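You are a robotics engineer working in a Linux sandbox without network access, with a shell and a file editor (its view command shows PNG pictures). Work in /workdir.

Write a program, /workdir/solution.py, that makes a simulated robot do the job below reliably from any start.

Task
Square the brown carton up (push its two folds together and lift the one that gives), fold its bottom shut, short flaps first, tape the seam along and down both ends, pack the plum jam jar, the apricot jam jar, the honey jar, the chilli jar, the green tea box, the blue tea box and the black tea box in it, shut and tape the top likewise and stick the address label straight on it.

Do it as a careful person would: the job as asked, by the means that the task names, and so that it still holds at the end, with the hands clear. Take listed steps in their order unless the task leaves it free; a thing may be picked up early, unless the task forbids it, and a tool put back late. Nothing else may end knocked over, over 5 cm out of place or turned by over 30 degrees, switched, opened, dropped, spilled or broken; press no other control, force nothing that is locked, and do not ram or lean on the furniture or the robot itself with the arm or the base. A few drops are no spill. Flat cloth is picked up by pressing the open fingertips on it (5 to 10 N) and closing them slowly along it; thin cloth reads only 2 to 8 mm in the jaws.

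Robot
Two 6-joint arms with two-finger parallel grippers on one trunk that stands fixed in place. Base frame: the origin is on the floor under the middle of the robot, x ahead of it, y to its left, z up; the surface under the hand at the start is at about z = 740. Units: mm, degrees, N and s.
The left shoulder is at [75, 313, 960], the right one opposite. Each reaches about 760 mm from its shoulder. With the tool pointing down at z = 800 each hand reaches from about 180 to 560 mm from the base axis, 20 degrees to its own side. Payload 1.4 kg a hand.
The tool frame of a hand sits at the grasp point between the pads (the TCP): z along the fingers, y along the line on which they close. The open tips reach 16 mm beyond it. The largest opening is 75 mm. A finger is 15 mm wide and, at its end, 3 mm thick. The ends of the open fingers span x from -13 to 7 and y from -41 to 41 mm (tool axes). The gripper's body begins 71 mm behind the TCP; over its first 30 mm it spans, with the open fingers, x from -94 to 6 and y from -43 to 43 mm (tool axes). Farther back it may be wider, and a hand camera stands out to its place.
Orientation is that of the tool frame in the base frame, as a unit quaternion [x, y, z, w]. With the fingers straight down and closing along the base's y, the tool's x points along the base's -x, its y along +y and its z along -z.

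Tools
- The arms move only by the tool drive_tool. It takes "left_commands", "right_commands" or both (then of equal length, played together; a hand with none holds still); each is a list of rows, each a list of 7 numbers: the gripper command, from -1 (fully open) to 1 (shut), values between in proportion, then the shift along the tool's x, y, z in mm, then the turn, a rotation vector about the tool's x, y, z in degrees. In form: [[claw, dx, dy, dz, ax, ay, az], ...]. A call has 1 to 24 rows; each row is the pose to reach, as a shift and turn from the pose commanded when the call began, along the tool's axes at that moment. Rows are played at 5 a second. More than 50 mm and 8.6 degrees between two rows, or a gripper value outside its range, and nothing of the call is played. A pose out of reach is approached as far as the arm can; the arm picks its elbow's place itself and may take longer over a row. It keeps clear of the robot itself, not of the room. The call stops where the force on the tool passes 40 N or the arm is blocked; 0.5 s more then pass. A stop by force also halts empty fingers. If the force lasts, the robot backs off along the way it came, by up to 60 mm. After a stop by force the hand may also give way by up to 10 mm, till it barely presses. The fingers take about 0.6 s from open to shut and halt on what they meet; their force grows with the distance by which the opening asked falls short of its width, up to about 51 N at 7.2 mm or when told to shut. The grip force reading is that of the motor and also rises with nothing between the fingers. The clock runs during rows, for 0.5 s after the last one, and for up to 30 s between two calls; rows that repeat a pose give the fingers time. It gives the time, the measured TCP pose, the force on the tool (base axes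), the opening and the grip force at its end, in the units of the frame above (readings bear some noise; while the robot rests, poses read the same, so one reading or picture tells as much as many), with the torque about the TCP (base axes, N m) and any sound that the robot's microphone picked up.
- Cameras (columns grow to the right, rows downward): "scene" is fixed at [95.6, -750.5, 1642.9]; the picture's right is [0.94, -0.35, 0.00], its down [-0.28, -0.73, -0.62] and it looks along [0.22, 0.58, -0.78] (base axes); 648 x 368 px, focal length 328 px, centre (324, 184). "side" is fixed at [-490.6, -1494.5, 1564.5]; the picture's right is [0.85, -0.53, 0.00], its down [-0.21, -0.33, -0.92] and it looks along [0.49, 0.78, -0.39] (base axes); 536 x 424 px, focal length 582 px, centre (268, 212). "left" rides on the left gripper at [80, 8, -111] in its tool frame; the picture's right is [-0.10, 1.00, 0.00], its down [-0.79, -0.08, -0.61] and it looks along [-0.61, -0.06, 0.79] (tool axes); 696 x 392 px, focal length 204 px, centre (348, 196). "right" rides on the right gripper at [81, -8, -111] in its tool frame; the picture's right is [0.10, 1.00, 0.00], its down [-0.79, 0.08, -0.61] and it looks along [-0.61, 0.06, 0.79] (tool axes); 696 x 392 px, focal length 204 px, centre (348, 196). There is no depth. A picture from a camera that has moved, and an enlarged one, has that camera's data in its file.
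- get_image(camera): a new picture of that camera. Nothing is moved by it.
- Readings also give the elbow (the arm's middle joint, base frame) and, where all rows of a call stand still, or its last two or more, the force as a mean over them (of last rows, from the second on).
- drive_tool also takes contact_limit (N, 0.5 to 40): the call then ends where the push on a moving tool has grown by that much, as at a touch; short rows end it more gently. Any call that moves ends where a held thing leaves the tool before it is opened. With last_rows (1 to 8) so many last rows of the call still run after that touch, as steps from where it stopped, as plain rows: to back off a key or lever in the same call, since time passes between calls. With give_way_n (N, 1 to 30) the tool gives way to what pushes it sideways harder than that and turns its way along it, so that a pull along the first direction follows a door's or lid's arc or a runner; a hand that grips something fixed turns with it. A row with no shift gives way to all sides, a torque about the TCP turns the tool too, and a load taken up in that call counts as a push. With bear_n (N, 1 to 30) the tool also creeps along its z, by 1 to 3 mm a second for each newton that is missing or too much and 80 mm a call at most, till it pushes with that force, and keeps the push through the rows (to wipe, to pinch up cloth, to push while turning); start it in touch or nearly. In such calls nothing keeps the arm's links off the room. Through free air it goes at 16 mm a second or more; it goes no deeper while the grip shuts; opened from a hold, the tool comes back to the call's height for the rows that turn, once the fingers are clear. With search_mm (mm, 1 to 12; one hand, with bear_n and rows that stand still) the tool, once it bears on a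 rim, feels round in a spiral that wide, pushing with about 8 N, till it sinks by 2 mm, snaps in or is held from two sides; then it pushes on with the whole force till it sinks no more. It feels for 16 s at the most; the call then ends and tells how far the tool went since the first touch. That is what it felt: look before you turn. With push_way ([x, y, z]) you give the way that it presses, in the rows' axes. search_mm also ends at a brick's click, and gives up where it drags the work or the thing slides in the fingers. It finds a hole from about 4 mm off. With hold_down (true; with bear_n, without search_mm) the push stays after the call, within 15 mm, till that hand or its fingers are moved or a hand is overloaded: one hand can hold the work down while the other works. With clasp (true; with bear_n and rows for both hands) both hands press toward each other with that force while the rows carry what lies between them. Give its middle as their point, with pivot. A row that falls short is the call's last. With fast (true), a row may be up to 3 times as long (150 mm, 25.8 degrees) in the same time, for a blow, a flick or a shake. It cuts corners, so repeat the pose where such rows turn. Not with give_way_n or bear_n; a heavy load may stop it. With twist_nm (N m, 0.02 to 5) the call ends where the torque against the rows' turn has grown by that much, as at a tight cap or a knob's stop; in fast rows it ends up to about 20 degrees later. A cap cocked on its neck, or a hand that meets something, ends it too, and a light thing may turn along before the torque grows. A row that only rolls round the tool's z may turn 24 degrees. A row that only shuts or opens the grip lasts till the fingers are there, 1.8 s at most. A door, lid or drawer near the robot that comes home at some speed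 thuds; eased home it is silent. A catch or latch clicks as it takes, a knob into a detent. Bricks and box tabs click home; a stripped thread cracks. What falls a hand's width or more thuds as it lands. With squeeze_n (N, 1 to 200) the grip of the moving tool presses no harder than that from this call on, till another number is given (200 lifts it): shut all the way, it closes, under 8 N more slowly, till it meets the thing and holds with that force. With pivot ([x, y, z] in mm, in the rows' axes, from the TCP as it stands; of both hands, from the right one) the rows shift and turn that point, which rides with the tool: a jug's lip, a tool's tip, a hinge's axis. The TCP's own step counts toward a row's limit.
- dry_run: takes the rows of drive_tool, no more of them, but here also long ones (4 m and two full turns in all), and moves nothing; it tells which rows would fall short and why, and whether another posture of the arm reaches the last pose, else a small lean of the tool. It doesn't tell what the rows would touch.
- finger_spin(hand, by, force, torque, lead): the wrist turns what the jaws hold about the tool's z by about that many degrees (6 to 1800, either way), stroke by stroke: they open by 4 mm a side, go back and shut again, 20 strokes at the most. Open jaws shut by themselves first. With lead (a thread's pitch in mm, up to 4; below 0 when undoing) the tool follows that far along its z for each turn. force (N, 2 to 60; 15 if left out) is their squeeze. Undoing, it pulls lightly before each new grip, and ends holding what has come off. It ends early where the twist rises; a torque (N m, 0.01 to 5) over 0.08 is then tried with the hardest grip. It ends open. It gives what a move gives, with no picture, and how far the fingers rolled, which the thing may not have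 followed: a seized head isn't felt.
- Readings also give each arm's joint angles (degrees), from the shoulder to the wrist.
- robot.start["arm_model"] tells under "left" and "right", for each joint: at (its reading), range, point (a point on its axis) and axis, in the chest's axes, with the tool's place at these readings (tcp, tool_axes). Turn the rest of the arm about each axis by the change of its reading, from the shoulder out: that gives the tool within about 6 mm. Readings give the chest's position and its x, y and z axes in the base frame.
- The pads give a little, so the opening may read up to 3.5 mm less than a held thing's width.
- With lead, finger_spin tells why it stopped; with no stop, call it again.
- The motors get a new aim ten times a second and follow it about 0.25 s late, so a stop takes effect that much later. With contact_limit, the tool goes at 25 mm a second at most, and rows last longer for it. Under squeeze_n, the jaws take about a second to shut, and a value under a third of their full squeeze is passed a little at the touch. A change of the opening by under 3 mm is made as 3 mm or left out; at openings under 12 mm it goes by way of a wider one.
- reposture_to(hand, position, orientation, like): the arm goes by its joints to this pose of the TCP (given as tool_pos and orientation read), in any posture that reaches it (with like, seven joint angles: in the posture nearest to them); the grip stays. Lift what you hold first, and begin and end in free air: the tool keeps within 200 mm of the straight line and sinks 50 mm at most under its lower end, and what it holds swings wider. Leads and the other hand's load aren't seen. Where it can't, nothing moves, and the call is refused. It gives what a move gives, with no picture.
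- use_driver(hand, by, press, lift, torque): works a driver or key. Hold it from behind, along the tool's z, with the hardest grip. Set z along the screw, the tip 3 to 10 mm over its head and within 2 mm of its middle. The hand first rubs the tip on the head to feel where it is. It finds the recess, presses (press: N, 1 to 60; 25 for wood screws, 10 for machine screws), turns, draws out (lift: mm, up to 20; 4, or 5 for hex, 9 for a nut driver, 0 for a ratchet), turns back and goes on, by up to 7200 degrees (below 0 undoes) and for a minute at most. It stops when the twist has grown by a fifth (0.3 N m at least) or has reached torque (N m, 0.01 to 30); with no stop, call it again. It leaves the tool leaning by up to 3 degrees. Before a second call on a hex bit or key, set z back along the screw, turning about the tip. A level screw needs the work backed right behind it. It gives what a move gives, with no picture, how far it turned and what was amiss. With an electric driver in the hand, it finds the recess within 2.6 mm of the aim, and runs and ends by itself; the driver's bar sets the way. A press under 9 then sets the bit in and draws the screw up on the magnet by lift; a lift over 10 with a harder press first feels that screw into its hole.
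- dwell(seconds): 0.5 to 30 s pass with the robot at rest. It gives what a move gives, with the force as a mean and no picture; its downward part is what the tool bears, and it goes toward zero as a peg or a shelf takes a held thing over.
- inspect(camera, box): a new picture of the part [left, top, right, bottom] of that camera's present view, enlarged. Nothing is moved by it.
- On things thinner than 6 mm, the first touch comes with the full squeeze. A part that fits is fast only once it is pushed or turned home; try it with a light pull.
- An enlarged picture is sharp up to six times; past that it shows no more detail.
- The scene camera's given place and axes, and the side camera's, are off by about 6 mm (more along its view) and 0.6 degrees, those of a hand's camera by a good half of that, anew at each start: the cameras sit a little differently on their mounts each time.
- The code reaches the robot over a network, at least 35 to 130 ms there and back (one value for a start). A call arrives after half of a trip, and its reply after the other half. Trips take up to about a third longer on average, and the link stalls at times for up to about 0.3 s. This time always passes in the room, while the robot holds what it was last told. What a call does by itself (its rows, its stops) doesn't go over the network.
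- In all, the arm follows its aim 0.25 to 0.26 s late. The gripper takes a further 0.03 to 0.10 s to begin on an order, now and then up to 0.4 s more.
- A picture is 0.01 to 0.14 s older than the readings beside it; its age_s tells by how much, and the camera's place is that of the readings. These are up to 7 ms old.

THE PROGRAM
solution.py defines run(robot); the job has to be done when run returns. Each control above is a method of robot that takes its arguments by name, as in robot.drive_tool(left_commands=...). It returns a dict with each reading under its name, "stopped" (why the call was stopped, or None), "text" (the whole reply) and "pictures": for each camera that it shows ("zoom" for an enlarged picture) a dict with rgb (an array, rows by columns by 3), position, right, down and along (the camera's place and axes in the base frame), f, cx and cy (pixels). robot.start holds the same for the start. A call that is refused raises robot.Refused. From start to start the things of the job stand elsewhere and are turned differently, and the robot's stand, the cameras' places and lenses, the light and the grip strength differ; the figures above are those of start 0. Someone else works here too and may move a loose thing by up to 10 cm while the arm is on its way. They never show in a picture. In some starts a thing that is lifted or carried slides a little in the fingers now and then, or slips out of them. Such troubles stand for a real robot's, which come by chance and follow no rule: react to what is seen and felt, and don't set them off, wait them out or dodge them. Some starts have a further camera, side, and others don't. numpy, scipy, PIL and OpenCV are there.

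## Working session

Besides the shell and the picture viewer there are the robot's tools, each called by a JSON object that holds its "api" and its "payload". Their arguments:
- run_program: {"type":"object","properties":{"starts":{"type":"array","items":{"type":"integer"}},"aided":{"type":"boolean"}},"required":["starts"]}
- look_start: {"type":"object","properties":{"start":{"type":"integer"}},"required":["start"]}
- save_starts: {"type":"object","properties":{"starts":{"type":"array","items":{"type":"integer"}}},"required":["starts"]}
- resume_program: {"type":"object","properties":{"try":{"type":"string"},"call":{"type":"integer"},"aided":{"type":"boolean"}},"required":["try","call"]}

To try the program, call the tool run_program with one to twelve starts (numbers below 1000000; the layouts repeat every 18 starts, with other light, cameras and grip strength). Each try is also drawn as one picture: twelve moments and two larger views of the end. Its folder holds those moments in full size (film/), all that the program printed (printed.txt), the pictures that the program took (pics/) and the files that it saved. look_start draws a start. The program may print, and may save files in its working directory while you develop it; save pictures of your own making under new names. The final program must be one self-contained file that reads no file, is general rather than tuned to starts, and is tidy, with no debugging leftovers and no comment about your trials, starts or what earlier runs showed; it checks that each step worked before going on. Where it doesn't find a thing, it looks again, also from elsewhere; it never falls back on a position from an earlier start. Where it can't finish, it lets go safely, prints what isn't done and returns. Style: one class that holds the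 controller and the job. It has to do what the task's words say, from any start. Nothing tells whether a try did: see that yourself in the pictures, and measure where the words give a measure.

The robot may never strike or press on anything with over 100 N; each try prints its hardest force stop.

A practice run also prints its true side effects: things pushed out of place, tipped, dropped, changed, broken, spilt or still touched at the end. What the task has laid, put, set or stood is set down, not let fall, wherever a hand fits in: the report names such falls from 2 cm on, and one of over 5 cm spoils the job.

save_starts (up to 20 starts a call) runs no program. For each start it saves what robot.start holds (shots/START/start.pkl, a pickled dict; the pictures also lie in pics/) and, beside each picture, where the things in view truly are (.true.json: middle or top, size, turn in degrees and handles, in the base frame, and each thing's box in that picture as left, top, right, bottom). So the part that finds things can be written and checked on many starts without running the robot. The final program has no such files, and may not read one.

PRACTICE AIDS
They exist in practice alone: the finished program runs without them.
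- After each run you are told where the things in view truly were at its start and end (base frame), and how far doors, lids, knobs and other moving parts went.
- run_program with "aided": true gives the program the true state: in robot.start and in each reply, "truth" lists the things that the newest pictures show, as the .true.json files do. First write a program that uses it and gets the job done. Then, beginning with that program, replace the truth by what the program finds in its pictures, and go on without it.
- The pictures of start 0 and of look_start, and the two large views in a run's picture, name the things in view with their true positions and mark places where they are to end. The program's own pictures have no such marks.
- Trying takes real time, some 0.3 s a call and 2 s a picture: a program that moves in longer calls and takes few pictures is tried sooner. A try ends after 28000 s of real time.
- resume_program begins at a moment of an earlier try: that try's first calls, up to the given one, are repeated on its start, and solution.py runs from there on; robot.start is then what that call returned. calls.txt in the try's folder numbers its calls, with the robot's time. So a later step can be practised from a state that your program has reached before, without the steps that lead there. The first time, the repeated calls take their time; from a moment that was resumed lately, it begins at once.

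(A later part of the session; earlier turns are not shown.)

```bash
cd /workdir; cat src/b_image.py src/c_motion.py
```

```text
# ---------------------------------------------------------------- pictures

def camera_axes(picture):
    return frame(vec(*picture["along"]), vec(*picture["right"]))


def project(view, points):
    local = (points - view.p) @ view.R
    return view.middle + view.f * local[..., :2] / np.maximum(local[..., 2:], 5)


def sample(image, pixels, outside=0.0):
    """An image's values at an array of (column, row) places."""
    flat = np.clip(pixels.reshape(-1, 2) - .5, -9, 9999).astype(np.float32)
    grid = np.resize(flat, (len(flat) // 1000 + 1, 1000, 2)) if len(flat) else np.zeros((1, 1, 2), np.float32)
    values = cv2.remap(image, grid, None, cv2.INTER_LINEAR, borderValue=(outside,) * 3)
    return values.reshape(-1, *image.shape[2:])[:len(flat)].reshape(pixels.shape[:-1] + image.shape[2:])


def cover(view, parts, grow):
    """The pixels behind convex parts, each given by its corners."""
    mask = np.zeros(view.rgb.shape[:2], np.uint8)
    for part in parts:
        if ((part - view.p) @ view.R[:, 2]).max() > 5:
            cv2.fillConvexPoly(mask, cv2.convexHull(project(view, part).astype(np.int32)), 1)
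    return cv2.dilate(mask, np.ones((2 * grow + 1,) * 2, np.uint8)).astype(np.float32)


def hiding(view, others, parts=None):
    """The pixels that the robot hides, and those other things that are not behind the given parts."""
    far = np.inf if parts is None else length(np.vstack(parts).mean(0) - view.p) + 20
    return np.maximum(view.hidden, cover(view, [part for part in others if length(part.mean(0) - view.p) < far], 2))


# How much a pixel looks like each thing, from its colour as a share of the table's.
LOOKS = {
    "board": lambda r, g, b: (np.minimum(r - b, 2.5 * (g - b)) - 2 * np.maximum(r - 2.5 * b, 0)) / .28,
    "gold": lambda r, g, b: (np.minimum(r, g) - 1.2 * b) / .16,
    "red": lambda r, g, b: (r - 2 * g + b) / .35,
    "green": lambda r, g, b: (g - np.maximum(r, b)) / .1,
    "blue": lambda r, g, b: (b - np.maximum(r, g)) / .1,
    "black": lambda r, g, b: (.6 - g - np.minimum(3 * (abs(r - g) + abs(b - g)), .4)) / .25,
    "white": lambda r, g, b: (np.minimum(r, b) - .25) / .45,
}


def look(view, name):
    return LOOKS[name](*np.moveaxis(view.colour, -1, 0))


def silhouette(view, parts, spacing=5):
    """Points on the outline of convex parts, as weights of their corners, and outward normals in the picture."""
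    pixels = project(view, np.vstack(parts))
    weights, normals, hulls, first = [], [], [], 0
    for part in parts:
        a = first + cv2.convexHull(pixels[first:first + len(part)].astype(np.float32), returnPoints=False)[:, 0]
        b, first = np.roll(a, -1), first + len(part)
        side = pixels[b] - pixels[a]
        outward = unit(side[:, ::-1] * (1, -1))
        hulls.append((outward, (outward * pixels[a]).sum(1)))
        ends = np.r_[0, np.cumsum(np.minimum(length(side), 500))]
        along = np.arange(spacing / 2, ends[-1], spacing)
        k = np.searchsorted(ends, along) - 1
        t = (along - ends[k]) / np.diff(ends)[k]
        mix = np.zeros((len(k), len(pixels)))
        mix[np.arange(len(k)), a[k]], mix[np.arange(len(k)), b[k]] = 1 - t, t
        weights.append(mix)
        normals.append(outward[k])
    weights, normals = np.vstack(weights), np.vstack(normals)
    points = weights @ np.vstack(parts)
    beside = project(view, points) + 2 * normals
    free = (points - view.p) @ view.R[:, 2] > 40
    for outward, offset in hulls:
        free &= (beside @ outward.T - offset).max(1) > 0
    return weights[free], normals[free]


def edges(view, image, hidden, parts, reach):
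    """Where the picture shows the outline: weights, normals and pixels, and how many points were in view."""
    weights, normals = silhouette(view, parts)
    steps = np.arange(-reach - 2, reach + 2.1, .5)
    lines = project(view, weights @ np.vstack(parts))[:, None] + normals[:, None] * steps[:, None]
    values, blind = sample(image, lines), sample(hidden, lines, 1.0) > 0
    drop = (values[:, :-6] - values[:, 6:]) * ~(blind[:, :-6] | blind[:, 6:])
    before, peak, after = drop[:, :-2], drop[:, 1:-1], drop[:, 2:]
    offsets = steps[4:-4] + .25 * (after - before) / np.maximum(2 * peak - before - after, 1e-6)
    merit = peak * (peak >= np.maximum(before, after)) * np.exp(-.5 * (steps[4:-4] / reach) ** 2)
    best, centre = (np.arange(len(merit)), merit.argmax(1)), len(steps) // 2
    seen = ~blind[:, centre - 3:centre + 4].any(1)
    found = seen & (merit[best] > .09)
    pixels = lines[:, centre] + normals * offsets[best][:, None]
    return weights[found], normals[found], pixels[found], seen.sum()


def fit(views, name, shape, guess, spread, others=(), reaches=(12, 7, 4, 3)):
    """Bring the outline of shape(x), a list of convex parts, onto the edges in the pictures.

    Gives x, its standard errors, and for each view the outline points that match and that are in view.
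    """
    layers = [(view, look(view, name), hiding(view, others, shape(guess))) for view in views]
    x, spread = guess, vec(*spread)

    def misses(trial):
        points = np.vstack(shape(trial))
        return np.concatenate([((project(view, weights @ points) - pixels) * normals).sum(1)
                               for view, (weights, normals, pixels, _) in zip(views, found)])

    for reach in reaches:
        found = [edges(*layer, shape(x), reach) for layer in layers]
        miss = misses(x)
        slopes = np.stack([misses(x + step) - miss for step in np.diag(spread / 1000)], 1) * 1000
        change = np.zeros(len(x))
        for scale in reach / vec(1, 2, 3, 4, 4, 4):
            trust = 1 / (1 + ((miss + slopes @ change) / scale) ** 2) / scale ** 2 / 4
            information = slopes.T * trust @ slopes + np.eye(len(x))
            change = -np.linalg.solve(information, slopes.T @ (trust * miss) + (x - guess) / spread)
        x = x + change * spread
    close = np.split(abs(misses(x)) < 2, np.cumsum([len(each[0]) for each in found])[:-1])
    matched, seen = vec(*map(np.sum, close)), vec(*[each[3] for each in found])
    return SimpleNamespace(x=x, errors=spread * np.sqrt(np.diag(np.linalg.inv(information))), matched=matched,
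                           seen=seen, support=matched.sum() / (seen.sum() + 5))


def scan(views, name, shape, guess, span, yaws, others=(), step=8, count=1):
    """The best (x, score) for shape(x) within a span round a guess, at places well apart."""
    shifts = vec(*product(*(np.arange(-side, side + 1, step) for side in span), (0,)))
    scores = np.zeros((len(yaws), len(shifts)))
    for view in views:
        hidden = hiding(view, others, shape(guess))
        image = cv2.GaussianBlur(np.clip(look(view, name), 0, 1), (0, 0), 1.5)
        for row, yaw in zip(scores, yaws):
            parts = shape(vec(*guess[:2], yaw, *guess[3:]))
            weights, normals = silhouette(view, parts, 2)
            few = np.linspace(0, len(weights), min(len(weights), 32), endpoint=False).astype(int)
            points, across = weights[few] @ np.vstack(parts), normals[few] @ view.R[:, :2].T * step * 1.2
            inner, outer = (project(view, shifts[:, None] + points + sign * across) for sign in (-1, 1))
            seen = (sample(hidden, inner, 1.0) + sample(hidden, outer, 1.0)) == 0
            row += ((sample(image, inner) - sample(image, outer)) * seen).sum(1) / 32 / len(views)
    best, places = scores.max(0), []
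    for _ in range(count):
        k = best.argmax()
        places.append((vec(*(guess[:2] + shifts[k, :2]), yaws[scores[:, k].argmax()], *guess[3:]), best[k]))
        best[length(shifts - shifts[k]) < 3 * step] = -1
    return places


GRID = np.stack(np.meshgrid(np.arange(100., 860, 5), np.arange(-740., 740, 5), TABLE, indexing="ij"), -1)[:, :, 0]


def carve(views, name, height, others=()):
    """A map over GRID of how well all pictures agree that a point at some height has a look."""
    total, weight = 0.0, .15
    for view in views:
        pixels = project(view, GRID + Z * height)
        seen = sample(hiding(view, others), pixels, 1.0) == 0
        seen = seen * np.minimum(350 / length(GRID - view.p), 1) ** 2
        total, weight = total + seen * np.clip(sample(look(view, name), pixels), 0, 1), weight + seen
    return total / weight


def peaks(chart, count):
    chart, places = cv2.GaussianBlur(chart, (0, 0), 2), []
    while len(places) < count and chart.max() > .2:
        places.append(GRID.reshape(-1, 3)[chart.argmax()])
        chart[length(GRID - places[-1]) < 42] = 0
    return places


class Packer:
    """The controller of both arms, their cameras, and the job."""

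    def __init__(self, robot):
        self.robot = robot
        self.reply = robot.start
        self.random = np.random.default_rng(0)
        self.left, self.right = self.new_arm("left", -1), self.new_arm("right", 1)
        self.arms = (self.left, self.right)
        self.heard = []
        self.surveyed = False
        self.table = None
        self.carton = None
        self.gun = None
        self.label = None
        self.goods = []
        self.site = None        # the place and height that work() counts poses from

    # ------------------------------------------------------------ arm control

    def new_arm(self, name, side):
        """errors: offsets of the joints (6), of the base (3) and of the camera's mount (3 + 3)."""
        arm = SimpleNamespace(name=name, side=side, errors=np.zeros(15), way=np.zeros(6), trim=np.zeros(6),
                              casts=[], held=None)
        self.carry(arm)
        (p, R), picture = self.reading(arm)[:2], self.robot.start["pictures"][name]
        arm.camera = Pose(R.T @ (picture["position"] - p), R.T @ camera_axes(picture))
        arm.command = self.reading(arm)._replace(grip=min(self.width(arm), OPEN))
        arm.aim = self.pose(arm)._replace(grip=arm.command.grip)
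        return arm

    @staticmethod
    def carry(arm, balls=np.zeros((0, 4)), weight=0.0, centre=np.zeros(3), point=vec(0, 0, 16)):
        """Tell an arm what it holds: its outline, its weight and where that acts, and its working point."""
        arm.cargo, arm.weight, arm.centre, arm.point = balls, weight, centre, point

    def other(self, arm):
        return self.right if arm is self.left else self.left

    def width(self, arm):
        return self.reply[arm.name + "_gripper_width"]

    def reading(self, arm):
        return Pose(vec(*self.reply[arm.name + "_tool_pos"]),
                    Rotation.from_quat(self.reply[arm.name + "_orientation"]).as_matrix())

    def joints(self, arm):
        return inverse(arm.side, *self.reading(arm)[:2])

    @staticmethod
    def true_pose(arm, q):
        p, R, _ = forward(arm.side, q + arm.errors[:6] + SAG * gravity(q))
        return Pose(p + arm.errors[6:9], R)

    def pose(self, arm):
        return self.true_pose(arm, self.joints(arm) + PLAY * arm.way)

    @staticmethod
    def exact(arm, p, R):
        """The joint readings for true poses, whether within the limits or not."""
        q = inverse(arm.side, p - arm.errors[6:9], R) - arm.errors[:6]
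        return q - SAG * gravity(q)

    def solve(self, arm, pose):
        """The joint readings that come nearest to a true pose."""
        q = self.exact(arm, pose.p, pose.R)
        if slack(q) > 2:
            return q

        def miss(x):
            got = self.true_pose(arm, x)
            return np.r_[got.p - pose.p, 1.5 * rotvec(got.R @ pose.R.T)]

        return least_squares(miss, np.clip(q, LOW + 2.1, HIGH - 2.1), bounds=(LOW + 2, HIGH - 2), xtol=1e-4).x

    def reachable(self, arm, pose, spare=6):
        """The pose, its wrist leant toward the shoulder as far as reach demands."""
        across = np.cross((pose.p - shoulder(arm.side)) * (1, 1, 0), Z)
        axes = rot(across, np.arange(0., 62, 2)) @ pose.R
        room = np.minimum(slack(self.exact(arm, pose.p, axes)), spare)
        return pose._replace(R=axes[room.argmax()])

    @staticmethod
    def order(arm, q, force):
        """The pose to command so that the soft joints come to q and the tool exerts a force."""
        q = (q + arm.way * (FRICTION - PLAY) + DROOP * gravity(q) + arm.trim
             + yielding(arm.side, q, force, arm.point) + yielding(arm.side, q, Z * arm.weight, arm.centre))
        return Pose(*forward(arm.side, np.clip(q, LOW + (.5, .5, -4, .5, .5, .5), HIGH - (.5, .5, -4, .5, .5, .5)))[:2])

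    def call(self, control, **arguments):
        try:
            reply = getattr(self.robot, control)(**arguments)
        except self.robot.Refused as refusal:
            raise RuntimeError(f"{control} was refused: {refusal}")
        if "left_tool_pos" in reply:
            self.reply = reply
        self.heard += [line for line in reply["text"].splitlines() if line.startswith("heard")]
        return reply

    def send(self, orders, **options):
        """Play (arm, commanded poses) pairs together. Raises if a call ends before its last row."""
        rows = [[] for _ in orders]
        for k in range(len(orders[0][1])):
            spans = [(poses[k - 1] if k else arm.command, poses[k]) for arm, poses in orders]
            parts = int(max(max(length(b.p - a.p) / 49, length(rotvec(a.R.T @ b.R)) / 8.4) for a, b in spans)) + 1
            for row, (a, b) in zip(rows, spans):
                row += [between(a, b, (i + 1) / parts) for i in range(parts)]
        for first in range(0, len(rows[0]), 24):
            for (arm, _), row in zip(orders, rows):
                p, R = arm.command[:2]
                options[arm.name + "_commands"] = [
                    np.r_[1 - 2 * to.grip / OPEN, R.T @ (to.p - p), rotvec(R.T @ to.R)].tolist()
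                    for to in row[first:first + 24]]
                arm.command = row[first:first + 24][-1]
            reply = self.call("drive_tool", **options)
            short = [line for line in reply["text"].splitlines() if "out of reach" in line or "would meet" in line]
            if reply["stopped"] or short:
                for arm, _ in orders:
                    arm.command = self.reading(arm)._replace(grip=arm.command.grip)
                    arm.aim = self.pose(arm)._replace(grip=arm.command.grip)
                raise RuntimeError(reply["stopped"] or short[0])

    def resume(self, arm):
        """In free air after a stop: make the commanded pose known again."""
        arm.command = self.reading(arm)._replace(grip=arm.command.grip)
        self.call("reposture_to", hand=arm.name, position=list(self.reply[arm.name + "_tool_pos"]),
                  orientation=list(self.reply[arm.name + "_orientation"]), like=list(self.reply[arm.name + "_joint angles"]))

    def go(self, left=None, right=None, step=30, turn=6, hold=0, settle=0):
        """Move either hand or both along straight lines through true poses."""
        paths = [(arm, [arm.aim] + ([way] if isinstance(way, Pose) else list(way)))
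                 for arm, way in zip(self.arms, (left, right)) if way is not None]
        stations = [[] for _ in paths]
        for k in range(1, len(paths[0][1])):
            for _, way in paths:
                if way[k].grip is None:
                    way[k] = way[k]._replace(grip=way[k - 1].grip)
            spans = [way[k - 1:k + 1] for _, way in paths]
            parts = int(max(max(length(b.p - a.p) / step, length(rotvec(a.R.T @ b.R)) / turn,
                                length(b.force - a.force) / 2) for a, b in spans) - 1e-6) + 1
            for row, (a, b) in zip(stations, spans):
                row += [between(a, b, (i + 1) / parts) for i in range(parts)]
        orders = []
        for (arm, way), row in zip(paths, stations):
            arm.trim, last, poses = np.zeros(6), self.solve(arm, arm.aim), []
            for pose in row:
                q = self.solve(arm, pose)
                moves = abs(q - last) > .08
                arm.way, last = np.where(moves, np.sign(q - last), arm.way), np.where(moves, q, last)
                poses.append(self.order(arm, q, pose.force)._replace(grip=pose.grip))
            arm.aim = way[-1]
            orders.append((arm, poses + poses[-1:] * hold))
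        self.send(orders)
        for _ in range(settle):
            self.settle(*[arm for arm, _ in paths])

    def work(self, left=None, right=None, **options):
        """As go, with poses in the frame of the present site."""
        self.go(*[way and [placed(pose, *self.site) for pose in ([way] if isinstance(way, Pose) else way)]
                  for way in (left, right)], **options)

    def drive(self, arm, way, **options):
        self.go(**{arm.name: way}, **options)

    def settle(self, *arms):
        """Take out what the joints' friction has left of the way to the aim."""
        orders = []
        for arm in arms:
            q = self.solve(arm, arm.aim)
            now, goal = self.pose(arm), self.true_pose(arm, q)
            if length(now.p - goal.p) > 2.5 or length(rotvec(now.R.T @ goal.R)) > 1:
                error = q - self.joints(arm) - PLAY * arm.way
                moves = abs(error) > (.15, .25, .25, .3, .3, .5)
                arm.way, arm.trim = np.where(moves, np.sign(error), arm.way), arm.trim + .8 * error * moves
                orders.append((arm, [self.order(arm, q, arm.aim.force)._replace(grip=arm.aim.grip)] * 2))
        if orders:
            self.send(orders)

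    def jaws(self, arm, width, squeeze=200):
        """Work the fingers alone and give their opening once they are at rest."""
        arm.aim = arm.aim._replace(grip=width)
        for _ in range(4):
            before = self.width(arm)
            self.send([(arm, [arm.command._replace(grip=width)])], squeeze_n=squeeze)
            if abs(self.width(arm) - before) < 1 or abs(self.width(arm) - width) < 1:
                break
        return self.width(arm)

    def wait(self, seconds):
        self.call("dwell", seconds=seconds)

    # ------------------------------------------------------------ keeping clear

    def outline(self, arm, q, width):
        """The arm at N sets of joint readings, as convex groups of balls, each (N, count, 4)."""
        p, R, chain = forward(arm.side, q + arm.errors[:6])
        p = p + arm.errors[6:9]
        top, elbow, bend, wrist, centre = (point + arm.errors[6:9] for point in chain)
        hand = hand_balls(arm.side, width) + ([arm.cargo] if len(arm.cargo) else [])
        groups = [(p[:, None] + balls[:, :3] @ R.transpose(0, 2, 1), balls[:, 3]) for balls in hand]
        out = np.cross(unit(centre - wrist), level(arm.side * q[:, 0] + 90))
        for a, b, radius, count in ((centre + 50 * out, centre + 70 * out, 38, 2), (wrist, centre, 30, 3),
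                                    (bend, wrist, 36, 5), (elbow, bend, 42, 2), (top, elbow, 35, 5)):
            groups.append((a[:, None] + (b - a)[:, None] * np.linspace(0, 1, count)[:, None], radius))
        return [np.dstack([points, np.broadcast_to(radius, points.shape[:2])]) for points, radius in groups]

    def clearance(self, arm, q, width, blocks, partner=True):
        """The least room at N sets of joint readings: to the table, the blocks and the robot itself."""
        groups = self.outline(arm, q, width)
        balls, front = np.hstack(groups), np.hstack(groups[:-3])
        room = [balls[..., 2] - balls[..., 3] - TABLE, gap(front, PLATFORM) - 20, gap(front, MAST) - 40]
        room += [gap(balls, block) for block in blocks]
        room.append(self.apart(front, groups[-1]) - 5)
        if partner:
            other = self.other(arm)
            theirs = np.hstack(self.outline(other, self.joints(other)[None], other.aim.grip))
            room.append(self.apart(balls[:, ::2], theirs[:, ::2]) - 55)
        return np.hstack(room).min(1)

    @staticmethod
    def apart(a, b):
        distance = length(a[:, :, None, :3] - b[:, None, :, :3]) - a[:, :, None, 3] - b[:, None, :, 3]
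        return distance.min(2)

    def route(self, arm, goal, width, margin=25):
        """Joint readings that lead from the arm's aim to a goal and keep clear of everything."""
        start, blocks = self.solve(arm, arm.aim), self.obstacles()
        ends = self.clearance(arm, np.array([start, goal]), width, blocks)

        def densely(stops):
            return np.vstack([np.linspace(a, b, int(abs((b - a) * (1.6, 1.6, 1.3, 1, 1, .7)).max() / 6) + 2)[1:]
                              for a, b in zip(stops, stops[1:])])

        def excess(path):
            from_ends = abs(path[:, None] - (start, goal)).max(2)
            need = np.minimum((ends - 2 + .7 * np.maximum(from_ends - 3, 0)).min(1), margin)
            return np.maximum(need - self.clearance(arm, path, width, blocks), 0).sum()

        def raised(q, height):
            p, R = self.true_pose(arm, q)[:2]
            return self.solve(arm, self.reachable(arm, Pose(p + Z * max(height - p[2], 10), R)))

        options = [[]]
        for height in (900, 970, 1030, 1090):
            a, b = raised(start, height), raised(goal, height)
            options += [[a], [b], [a, b]]
        tried = []
        for attempt in range(300):
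            if attempt < len(options):
                stops = options[attempt]
            else:
                stops = min(tried, key=lambda entry: entry[0])[1] or [(start + goal) / 2]
                stops = stops if len(stops) > 2 or attempt % 3 else [stops[0], (stops[0] + stops[-1]) / 2, stops[-1]]
                stops = [np.clip(q + self.random.normal(0, 9, 6), LOW + 5, HIGH - 5) for q in stops]
            path = densely([start, *stops, goal])
            tried.append((excess(path), stops, path))
            if tried[-1][0] == 0:
                return path
        worst, _, path = min(tried, key=lambda entry: entry[0])
        if worst > 30:
            raise RuntimeError(f"the {arm.name} hand finds no free way")
        return path

    def move(self, arm, pose, step=45, hold=0, settle=0):
        """Take a hand to a pose by a way that keeps clear of everything."""
        grip = arm.aim.grip if pose.grip is None else pose.grip
        path = self.route(arm, self.solve(arm, pose), max(grip, arm.aim.grip, self.width(arm)))
        way = [self.true_pose(arm, q)._replace(grip=grip) for q in path[:-1]]
        self.drive(arm, way + [pose], step=step, turn=8, hold=hold, settle=settle)

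    def approach(self, left=None, right=None, **options):
        """As move, with poses in the frame of the present site."""
        for arm, pose in ((self.right, right), (self.left, left)):
            if pose:
                self.move(arm, placed(pose, *self.site), **options)

    def room(self, arm, poses, blocks, width=SHUT):
        """For each true pose, the least of the room round the arm and twice the slack of its joints."""
        q = self.exact(arm, vec(*[pose.p for pose in poses]), vec(*[pose.R for pose in poses]))
        room = 2 * slack(q)
        near = room > 0
        if near.any():
            room[near] = np.minimum(room[near], self.clearance(arm, q[near], width, blocks, partner=False))
        return room

    def rest_pose(self, arm):
        p = shoulder(arm.side) + (235, -20 * arm.side, 60)
        return self.reachable(arm, Pose(p, leaning(-X, 10), None if len(arm.cargo) else SHUT))

    def rest(self, *arms):
        for arm in arms:
            if length(arm.aim.p - self.rest_pose(arm).p) > 30:
                self.move(arm, self.rest_pose(arm), hold=1)
```

```bash
cd /workdir; cat src/d_views.py src/e_sight.py src/f_goods.py
```

```text
    # ------------------------------------------------------------ taking pictures

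    def viewpoints(self, arm, target, distance, count=1, rises=(50, 90), spread=False):
        """Poses from which the hand camera shows a target clear of the fingers.

        A single one lies near the arm's present posture; several lie far from each other, in
        the eye's place or, with spread, in the joints.
        """
        n = 1500
        rise = self.random.uniform(*rises, n)
        gaze = -level(self.random.uniform(0, 360, n)) * cos(rise)[:, None] - Z * sin(rise)[:, None]
        eye = target - gaze * distance * self.random.uniform(.9, 1.1, (n, 1))
        R = frame(gaze, level(self.random.uniform(0, 360, n))) @ frame(vec(-sin(17), 0, cos(17)), X).T
        p = eye - R @ arm.camera.p
        q = self.exact(arm, p, R)
        keep = np.flatnonzero(slack(q) > 8)
        keep = keep[self.clearance(arm, q[keep], SHUT, self.obstacles()) > 35] if len(keep) else keep
        if not len(keep):
            raise RuntimeError(f"the {arm.name} hand finds no place to look from")
        here = self.solve(arm, arm.aim)
        chosen = [keep[length(q[keep] - here).argmin()]]
        place = q * (1, 1, 1, 1.5, 1.5, .8) if spread else eye
        while len(chosen) < count:
            chosen.append(keep[length(place[keep, None] - place[chosen]).min(1).argmax()])
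        tour = chosen[:1]
        for _ in chosen[1:]:
            tour.append(min(set(chosen) - set(tour), key=lambda k: abs(q[k] - q[tour[-1]]).max(), default=tour[0]))
        return [Pose(p[k], R[k]) for k in tour]

    def aim_camera(self, view):
        """Set a view's place and axes from its joint readings and the arm's calibration."""
        arm = view.arm
        p, R = self.true_pose(arm, view.q)[:2]
        view.p = p + R @ (arm.camera.p + arm.errors[9:12])
        view.R = R @ Rotation.from_rotvec(arm.errors[12:], degrees=True).as_matrix() @ arm.camera.R
        return view

    def photo(self, arm):
        """A picture of a hand camera, with its place, its colours and what the robot hides in it."""
        picture = self.call("get_image", camera=arm.name)["pictures"][arm.name]
        R = camera_axes(picture) @ arm.camera.R.T
        q = inverse(arm.side, picture["position"] - R @ arm.camera.p, R) + PLAY * arm.way
        view = SimpleNamespace(arm=arm, q=q, rgb=picture["rgb"], f=picture["f"],
                               middle=vec(picture["cx"], picture["cy"]))
        view.robot = [(each, self.joints(each), self.width(each)) for each in self.arms]
        return self.develop(self.aim_camera(view))

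    def develop(self, view):
        parts = []
        for arm, q, width in view.robot:
            own = arm is view.arm
            groups = self.outline(arm, (view.q if own else q + SAG * gravity(q))[None], width)
            for balls in groups[:4] + groups[5:] if own else groups:
                reach = balls[0, :, None, 3:] * .9 + (0 if own else 10)
                parts.append((balls[0, :, None, :3] + reach * CUBE @ view.R.T).reshape(-1, 3))
        view.hidden = cover(view, parts, 6)
        rgb = cv2.GaussianBlur(view.rgb.astype(np.float32), (0, 0), .7)
        table = project(view, vec(*product(range(330, 600, 10), range(-580, 480, 10), (TABLE,))))
        colours = sample(rgb, table[sample(view.hidden, table, 1.0) == 0])
        colours = colours[colours.max(1) < 250]
        if len(colours) > 300:
            colours = colours[colours[:, 2] >= np.percentile(colours[:, 2], 70)]
            view.arm.casts.append(np.median(colours / (colours[:, 2:] + 1), axis=0))
        colour = rgb / np.median(view.arm.casts or [np.ones(3)], axis=0)
        view.colour = (colour / (np.percentile(colour[..., 2], 92) + 1)).astype(np.float32)
        return view

    def photos(self, arm, target, distance, count=1, **options):
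        views = []
        for pose in self.viewpoints(arm, target, distance, count, **options):
            self.move(arm, pose._replace(grip=SHUT), hold=2)
            views.append(self.photo(arm))
        return views

    # ------------------------------------------------------------ what stands where

    def surroundings(self):
        """The leaflet, the wall and what stands on the neighbouring tables."""
        near, middle, half = (self.table.near, self.table.middle, 240) if self.table else (160, 0, 450)
        aside = 845 if self.table else 700
        return [Block(vec(near + 515, middle - 15, 873), rot(Y, 33), vec(5, half, 162)),
                Block(vec(near + 720, 0, 1000), np.eye(3), vec(100, 1000, 600)),
                Block(vec(500, middle + aside, TABLE), np.eye(3), vec(400, 220, 110)),
                Block(vec(500, middle - aside - 150, TABLE), np.eye(3), vec(400, 220, 100))]

    def things(self, but=None):
        """The things of the job that no hand has, as blocks."""
        away = [id(thing) for thing in (but, self.left.held, self.right.held)]
        blocks = [good_block(good) for good in self.goods if id(good) not in away]
        if self.carton and self.carton is not but:
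            x, stance = self.carton.x, self.carton.stance
            blocks += panels(x, stance) if stance else [block_at(x, (0, 0, 7), (137, 205, 7))]
        if self.gun and id(self.gun) not in away:
            blocks += gun_blocks(self.gun.x)
        if self.label and self.label is not but:
            blocks.append(block_at(self.label.x, (26, 0, 38), (61, 60, 38)))
        return blocks

    def obstacles(self):
        unseen = [] if self.surveyed else [Block(vec(500, 0, TABLE), np.eye(3), vec(350, 750, 75))]
        return self.surroundings() + self.things() + unseen

    def on_table(self, p, margin):
        x, y = p[..., 0] - self.table.near, p[..., 1] - self.table.middle
        return (x > margin) & (abs(y) < 615 - margin) & (x < np.where(abs(y + 15) < 210 + margin, 430, 615) - margin)

    # ------------------------------------------------------------ finding things

    def survey(self):
        """Calibrate both arms on the flat carton, then find the table and all that is on it."""
        self.rest(self.right, self.left)
        views, guess, yaws = [self.photo(arm) for arm in self.arms], vec(430, -20, 0), np.arange(-60., 61, 5)
        spread = (.5, .7, .7, 3, 1.5, 3, 10, 10, 10, 3, 3, 6, .4, .4, .4)

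        def calibrated(x):
            self.left.errors, self.right.errors = x[3:18], x[18:]
            for view in views:
                self.aim_camera(view)
            return flat_carton(x)

        for _ in range(3):
            guess = scan(views, "board", flat_carton, guess, (200, 220), yaws, step=20)[0][0]
            views = []
            for arm in (self.right, self.left):
                views += self.photos(arm, vec(*guess[:2], TABLE), 310, 12, rises=(48, 90), spread=True)
                self.rest(arm)
            starts = scan(views, "board", flat_carton, guess, (140, 140), yaws, step=20, count=2)
            best = max((fit(views, "board", calibrated, np.r_[x, np.zeros(30)], (30, 30, 10, *spread, *spread),
                            reaches=(30, 25, 18, 12, 8, 5, 3, 3)) for x, _ in starts), key=lambda one: one.support)
            sound = best.support > .75 and (best.matched < .4 * best.seen).sum() < 3
            calibrated(best.x * sound)
            for arm in self.arms:
                arm.aim = self.pose(arm)._replace(grip=SHUT)
            if sound:
                break
        else:
            raise RuntimeError("the flat carton is not to be seen")
        self.carton = SimpleNamespace(name="the carton", x=best.x[:3], stance=None)
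        views += self.photos(self.right, vec(430, -430, TABLE), 380, 3)
        self.rest(self.right)
        views += self.photos(self.left, vec(470, 330, TABLE), 400, 4)
        chart = carve(views, "white", 0)
        ahead, across = np.median(chart[:, 60:-60], 1), np.median(chart[50:90, 200:], 0)
        self.table = SimpleNamespace(near=GRID[2 + (ahead[4:] - ahead[:-4])[:60].argmax(), 0, 0],
                                     middle=GRID[0, 202 + (across[4:] - across[:-4]).argmin(), 1] - 615)
        self.rest(self.left)
        side = vec(self.table.near + 180, self.table.middle - 400, 0)
        self.gun = SimpleNamespace(name="the tape gun", x=side)
        self.find_gun(views[24:27], 250)
        self.label = SimpleNamespace(name="the label", x=side)
        self.find_label(views[24:27], 250)
        self.find_goods(views)
        self.surveyed = True

    def locate(self, thing, name, shape, spread, views, span, turn, step, arms=None):
        """Fit a thing's place to pictures, searching a span round its last one; else look from elsewhere."""
        others = [corners(block) for block in self.things(thing)]
        yaws = thing.x[2] + np.arange(-turn, turn + 1., 8)
        for attempt in range(3):
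            starts = [thing.x] + [x for x, _ in scan(views, name, shape, thing.x, (span, span), yaws, others, step, 2)]
            fits = [fit(views, name, shape, x, spread, others, (step + 2, 7, 4, 3)) for x in starts]
            best = max(fits, key=lambda one: one.matched.sum() * one.support)
            if best.support > .6 - .05 * attempt and best.errors[:2].max() < 3:
                thing.x = best.x
                return best
            if attempt < 2:
                views = self.views_of(np.vstack(shape(thing.x)).mean(0), arms or [self.right], 2 + attempt)
        raise RuntimeError(f"{thing.name} is not to be seen")

    def views_of(self, target, arms, count=1, distance=340, rises=(45, 80)):
        views = []
        for arm in arms:
            views += self.photos(arm, target, distance, count, rises=rises)
            if len(arms) > 1:
                self.rest(arm)
        return views

    def find_gun(self, views, span=110):
        self.locate(self.gun, "red", gun_shape, (15, 15, 10), views, span, 176 if span > 150 else 32, 10)

    def find_label(self, views, span=110):
        self.locate(self.label, "white", label_shape, (15, 15, 10), views, span, 64 if span > 150 else 32, 8)

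    def carton_shape(self, x):
        return [corners(block) for block in panels(x, self.carton.stance)] if self.carton.stance else flat_carton(x)

    def find_carton(self, *arms, views=None, flaps=8):
        """Measure the carton's place, shear and upper flaps, by the cameras of the given hands."""
        carton = self.carton
        spread = (20, 20, 8, 8 if carton.stance.lower == 0 else .3, *[flaps] * 4) if carton.stance else (20, 20, 8)
        views = views or self.views_of(np.vstack(self.carton_shape(carton.x)).mean(0), arms, 3 - len(arms))
        return self.locate(carton, "board", self.carton_shape, spread, views, 120, 32, 12, arms=arms)

    def find_goods(self, views):
        """Find the goods that are not on the list, looking over the table part by part if need be."""
        spots = ((200, 350), (380, 400), (250, 50), (250, -250), (150, 450), (400, 200))
        for ahead, aside in (*spots, (None, None)):
            for name, count in GOODS.items():
                missing = count - sum(good.look == name for good in self.goods)
                for merit, good in self.candidates(views, name, missing) if missing else ():
                    free = all(length(good.x[:2] - other.x[:2]) > 38 for other in self.goods)
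                    if missing and free and merit > .3:
                        self.goods.append(good)
                        missing -= 1
            if len(self.goods) == sum(GOODS.values()):
                return
            if ahead:
                arm, target = self.left if aside > 0 else self.right, vec(self.table.near + ahead, aside, TABLE)
                self.rest(self.other(arm))
                views = views[-8:] + self.photos(arm, target, 360, 3)
        raise RuntimeError("not all the goods are to be seen")

    def candidates(self, views, name, count):
        """Goods of one look that the pictures may show, standing or lying, the likeliest first."""
        others, found = [corners(block) for block in self.things()], []
        for size in JAR if name == "gold" else TEA:
            height = 60 if size is JAR[0] else 23
            yaws = np.arange(0, 1 if size is JAR[0] else 360 if name == "gold" else 180, 15.)
            for p in peaks(carve(views, name, height, others) * self.on_table(GRID, 10), count + 2):
                good = SimpleNamespace(name="a good", look=name, size=size, floor=0.0, packed=False)
                near = [view for view in views if not sample(view.hidden, project(view, p + Z * height), 1.0)]
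                near = sorted(near, key=lambda view: length((view.p - p) * (1, 1, .3)))[:5]
                if len(near) > 1:
                    x, score = scan(near, name, good_shape(good), p * (1, 1, 0), (30, 30), yaws, others, 5)[0]
                    result = fit(near, name, good_shape(good), x, (10, 10, 20), others, (6, 4, 3))
                    good.x = result.x
                    found.append(((score + result.support) / 2 - (.1 if standing(good) else .2), good))
        return sorted(found, key=lambda entry: -entry[0])

    # ------------------------------------------------------------ where the work is done

    def spot(self, name):
        """Where the carton stands for each part of the job, within both hands' reach and on the table."""
        near = self.table.near
        if name == "packing":
            ahead = max(390, near + 115) - 60
            aside = np.sqrt(430 ** 2 - ahead ** 2)
            return vec(60 + ahead, 300 - aside, heading(vec(aside, ahead)))
        return {"folding": vec(max(415, near + 120), -55, 10), "taping": vec(max(425, near + 120), -65, 54),
                "turning": vec(max(435, near + 130), -50, 0), "closing": vec(max(405, near + 115), -55, 54)}[name]

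    def reserved(self):
        """The room that the carton still needs on the table."""
        blocks = [block_at(self.spot("packing"), (0, 0, 50), (105, 140, 50))]
        if self.carton.stance is not UPRIGHT:
            blocks.append(block_at(self.spot("turning"), (10, -15, 50), (195, 165, 50)))
        if self.carton.stance is None:
            blocks.append(block_at(self.carton.x, (10, -37, 50), (175, 135, 50)))
        return blocks

    def low_passes(self, arm):
        """Poses close over the table that an arm still has to go through with the carton."""
        flat, poses = self.carton.x, []
        if self.carton.stance is None:
            if arm is self.left:
                poses += [brace(213, 0), brace(207, 15, 0, 30), brace(145, 12, 0, 35), brace(80, 8, 0, 60, -15)]
            else:
                poses += [lifter(-215, 3), lifting(30, 0), lifting(60, 0), overbending(90), lifter(-245, 190)]
            poses = [placed(pose, flat) for pose in poses]
            poses += [placed(clasping(arm.side, half, 32), shifted(flat, -30, -37), 90) for half in (122, 150)]
        if self.carton.stance is not UPRIGHT:
            poses += [placed(clasping(arm.side, half, 25), self.spot("turning") - (20, 0, 0), 120) for half in (87, 115)]
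        return poses

    def swept(self, arm):
        """The balls of an arm in all its low passes."""
        q = [self.solve(arm, pose) for pose in self.low_passes(arm)]
        return np.hstack(self.outline(arm, vec(*q), SHUT)).reshape(-1, 4) if q else np.zeros((0, 4))

    def leeway(self, blocks, arm):
        """How far each block is from the carton's reserved room and an arm's low passes."""
        zones, balls = self.reserved(), self.swept(arm)
        return vec(*[min(gap(balls, block).min(initial=999) - 4,
                         *[gap(np.c_[corners(block), np.zeros(8)], zone).min() for zone in zones]) for block in blocks])

    # ------------------------------------------------------------ taking and putting

    def take(self, arm, thing, pose, width, squeeze, balls, **load):
        """Shut the fingers on a thing at a pose and lift it off the table. balls is its outline."""
        self.drive(arm, pose, step=15, settle=1)
        if abs(self.jaws(arm, SHUT, squeeze) + 1.5 - width) > 5:
            raise RuntimeError(f"the {arm.name} hand has missed {thing.name}")
        arm.held, arm.source, arm.girth = thing, pose, self.width(arm)
        self.carry(arm, np.c_[(balls[:, :3] - pose.p) @ pose.R, balls[:, 3]], **load)
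        self.drive(arm, self.reachable(arm, moved(pose, 40 * Z, grip=SHUT)), step=15)
        self.check_hold(arm)

    def check_hold(self, arm):
        if self.width(arm) < arm.girth - 6:
            raise RuntimeError(f"{arm.held.name} has left the {arm.name} hand")

    def put(self, arm, pose, opening):
        """Set down what a hand holds close above a pose, let go and draw back."""
        pose = pose._replace(grip=SHUT)
        self.drive(arm, self.reachable(arm, moved(pose, 20 * Z)), step=20, settle=1)
        self.check_hold(arm)
        self.drive(arm, moved(pose, -3 * Z), step=7, hold=1)
        self.carry(arm)
        self.drive(arm, pose, hold=1)
        arm.held = None
        self.jaws(arm, min(arm.girth + opening, OPEN))
        self.drive(arm, self.reachable(arm, moved(pose, 45 * Z, grip=None)), step=15, hold=1)

    def grips(self, good, tilts, depth, packing=False):
        """The ways to take a good, the roomiest first: room, its axes as it would stand, the hand in them."""
        if not standing(good):
            yaws, tilts, axes = (0,) if good.look == "gold" else (0, 180), (50, 58), frame(X, Z)
        else:
            yaws, axes = range(0, 360, 10 if good.look == "gold" else 180 if packing else 90), np.eye(3)
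        ways = [(rot(Z, yaw) @ axes, on_good(good.size.max() / 2, tilt, depth)) for yaw, tilt in product(yaws, tilts)]
        poses = [self.hand_on(good, *way) for way in ways]
        blocks = self.surroundings() + self.things(good)
        room = np.minimum(self.room(self.left, poses, blocks, 70), self.room(self.left, [
            self.reachable(self.left, moved(pose, 45 * Z)) for pose in poses], blocks, 70))
        return sorted(((each, *way) for each, way in zip(room, ways)), key=lambda way: -way[0])

    @staticmethod
    def hand_on(good, axes, hand):
        return placed(Pose(axes @ hand.p, axes @ hand.R), good.x, good.floor + good.size[2] / 2)

    def take_good(self, good, axes, hand):
        arm, was = self.left, good.x
        self.move(arm, self.reachable(arm, moved(self.hand_on(good, axes, hand), 50 * Z, grip=70)), hold=2)
        self.check_good(good, [self.photo(arm)])
        if length(good.x[:2] - was[:2]) > 22:
            raise RuntimeError("a good is not where it was")
        pose, block = self.hand_on(good, axes, hand), good_block(good)
        self.drive(arm, self.reachable(arm, moved(pose, 30 * Z)), step=20, settle=1)
        width = 46 if good.look == "gold" else abs(axes[:, 1]) @ good.size
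        self.take(arm, good, pose, width, 20, np.c_[corners(block, -14), np.full(8, 16)])

    def check_good(self, good, views):
        """Measure a good anew; if it isn't there, strike it off the list."""
        others = [corners(block) for block in self.things(good)]
        turn = .01 if good.size is JAR[0] else 10
        x = scan(views, good.look, good_shape(good), good.x, (20, 20), good.x[2:], others, 4)[0][0]
        result = fit(views, good.look, good_shape(good), x, (8, 8, turn), others, (8, 5, 3))
        if result.support < .45:
            self.goods.remove(good)
            raise RuntimeError("a good is not where it was")
        good.x = result.x

    def set_aside(self, good):
        """Stand a good on a free spot, within easy reach if there is one."""
        spots = GRID[::4, ::4].reshape(-1, 3)
        reach = length((spots - shoulder(-1))[:, :2])
        keep = self.on_table(spots, 42) & (reach > 230) & (reach < 600) & (spots[:, 1] > 100)
        spots, reach = spots[keep], reach[keep]
        blocks, balls = self.things(good), np.c_[spots + 35 * Z, np.full(len(spots), 32)]
        free = np.min([gap(balls, block) for block in blocks], 0)
        clear = self.leeway([Block(spot + 35 * Z, np.eye(3), vec(30, 30, 35)) for spot in spots], self.left)
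        merit = np.minimum(free, 42) - .15 * np.maximum(reach - 480, 0) - 99 * ((clear < 14) | (free < 15))
        merit -= .01 * length(spots[:, :2] - good.x[:2])
        order = [k for k in np.argsort(-merit)[:40] if merit[k] > -50]
        options, tilts = [], set()
        for room, axes, hand in self.grips(good, range(0, 70, 10), 25):
            if room > 3 and order and round(hand.R[2, 2], 2) not in tilts:
                tilts.add(round(hand.R[2, 2], 2))
                places = [(k, vec(*spots[k, :2], yaw)) for k in order for yaw in range(0, 360, 20)]
                rooms = self.room(self.left, [placed(hand, x, good.size.max() / 2) for _, x in places],
                                  self.surroundings() + blocks, 68)
                options += [(2 * min(room, there, 18) + .1 * min(there, 40) + merit[k], axes, hand, x)
                            for there, (k, x) in zip(rooms, places) if there > 3]
        if not options:
            raise RuntimeError("there is no way to move a good")
        _, axes, hand, x = max(options, key=lambda option: option[0])
        self.take_good(good, axes, hand)
        pose = placed(hand, x, good.size.max() / 2)
        self.move(self.left, self.reachable(self.left, moved(pose, 45 * Z)), step=30)
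        self.put(self.left, pose, 22)
        crosswise = good.look != "gold" and abs(axes[:, 1]) @ good.size > 46
        good.x, good.size = x + (0, 0, 90 * crosswise), (JAR if good.look == "gold" else TEA)[0]
        self.check_good(good, [self.photo(self.left)])

    def all_goods(self):
        if len(self.goods) < sum(GOODS.values()):
            self.find_goods([])
        return [good for good in self.goods if not good.packed]

    def make_room(self):
        """Move the goods that are in the way of the work on the carton."""
        for _ in range(10):
            goods = self.all_goods()
            leeway = self.leeway([good_block(good) for good in goods], self.left)
            if leeway.min(initial=99) > 6:
                return self.rest(self.left)
            self.set_aside(max((good for good, each in zip(goods, leeway) if each <= 6),
                               key=lambda good: self.grips(good, range(0, 70, 20), 25)[0][0]))
        raise RuntimeError("there is no room for the carton")

    def pack_next(self):
        """Pack one good, jars first, or bring one within reach that can't be packed from where it is."""
        arm, goods = self.left, self.all_goods()
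        ready = [(*self.grips(good, (-8,), 14, True)[0], good) for good in goods if standing(good)]
        jars = [good for good in goods if good.look == "gold"]
        ready = [way for way in ready if way[0] > 8 and (way[-1].look == "gold" or not jars)]
        if not ready:
            return self.set_aside(max(jars or goods, key=lambda good: self.grips(good, range(0, 70, 20), 25)[0][0]))
        _, axes, hand, good = max(ready, key=lambda way: way[0])
        done = sum(other.packed and (other.look == "gold") == bool(jars) for other in self.goods)
        x, y, yaw = SLOTS["jar" if jars else "tea"][done]
        floor = 7 if abs(y) > 20 else 3.5
        self.take_good(good, axes, hand)
        self.find_carton(self.right, views=[self.photo(self.right)])
        slot = shifted(self.carton.x, x, y, yaw)
        pose = placed(hand, slot, floor + good.size[2] / 2)
        over = shifted(self.carton.x, .85 * x, np.clip(y, 0, 75))
        shaft = [self.reachable(arm, Pose(vec(*where[:2], TABLE + z), pose.R))
                 for where, z in ((over, 285), (over, 210), (slot, 150))]
        self.move(arm, shaft[0], step=35)
        self.drive(arm, shaft[1:], step=20)
        self.put(arm, pose, 12)
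        good.x, good.floor, good.packed = slot, floor, True
        self.drive(arm, shaft[:0:-1])

    def pack(self):
        self.rest(self.left)
        self.views_of(vec(*self.carton.x[:2], TABLE + 90), [self.right], distance=400, rises=(35, 55))
        for _ in range(20):
            if sum(good.packed for good in self.goods) == sum(GOODS.values()):
                return self.rest(self.left, self.right)
            self.attempt(self.pack_next, [self.left])
        raise RuntimeError("the goods don't come within reach")
```

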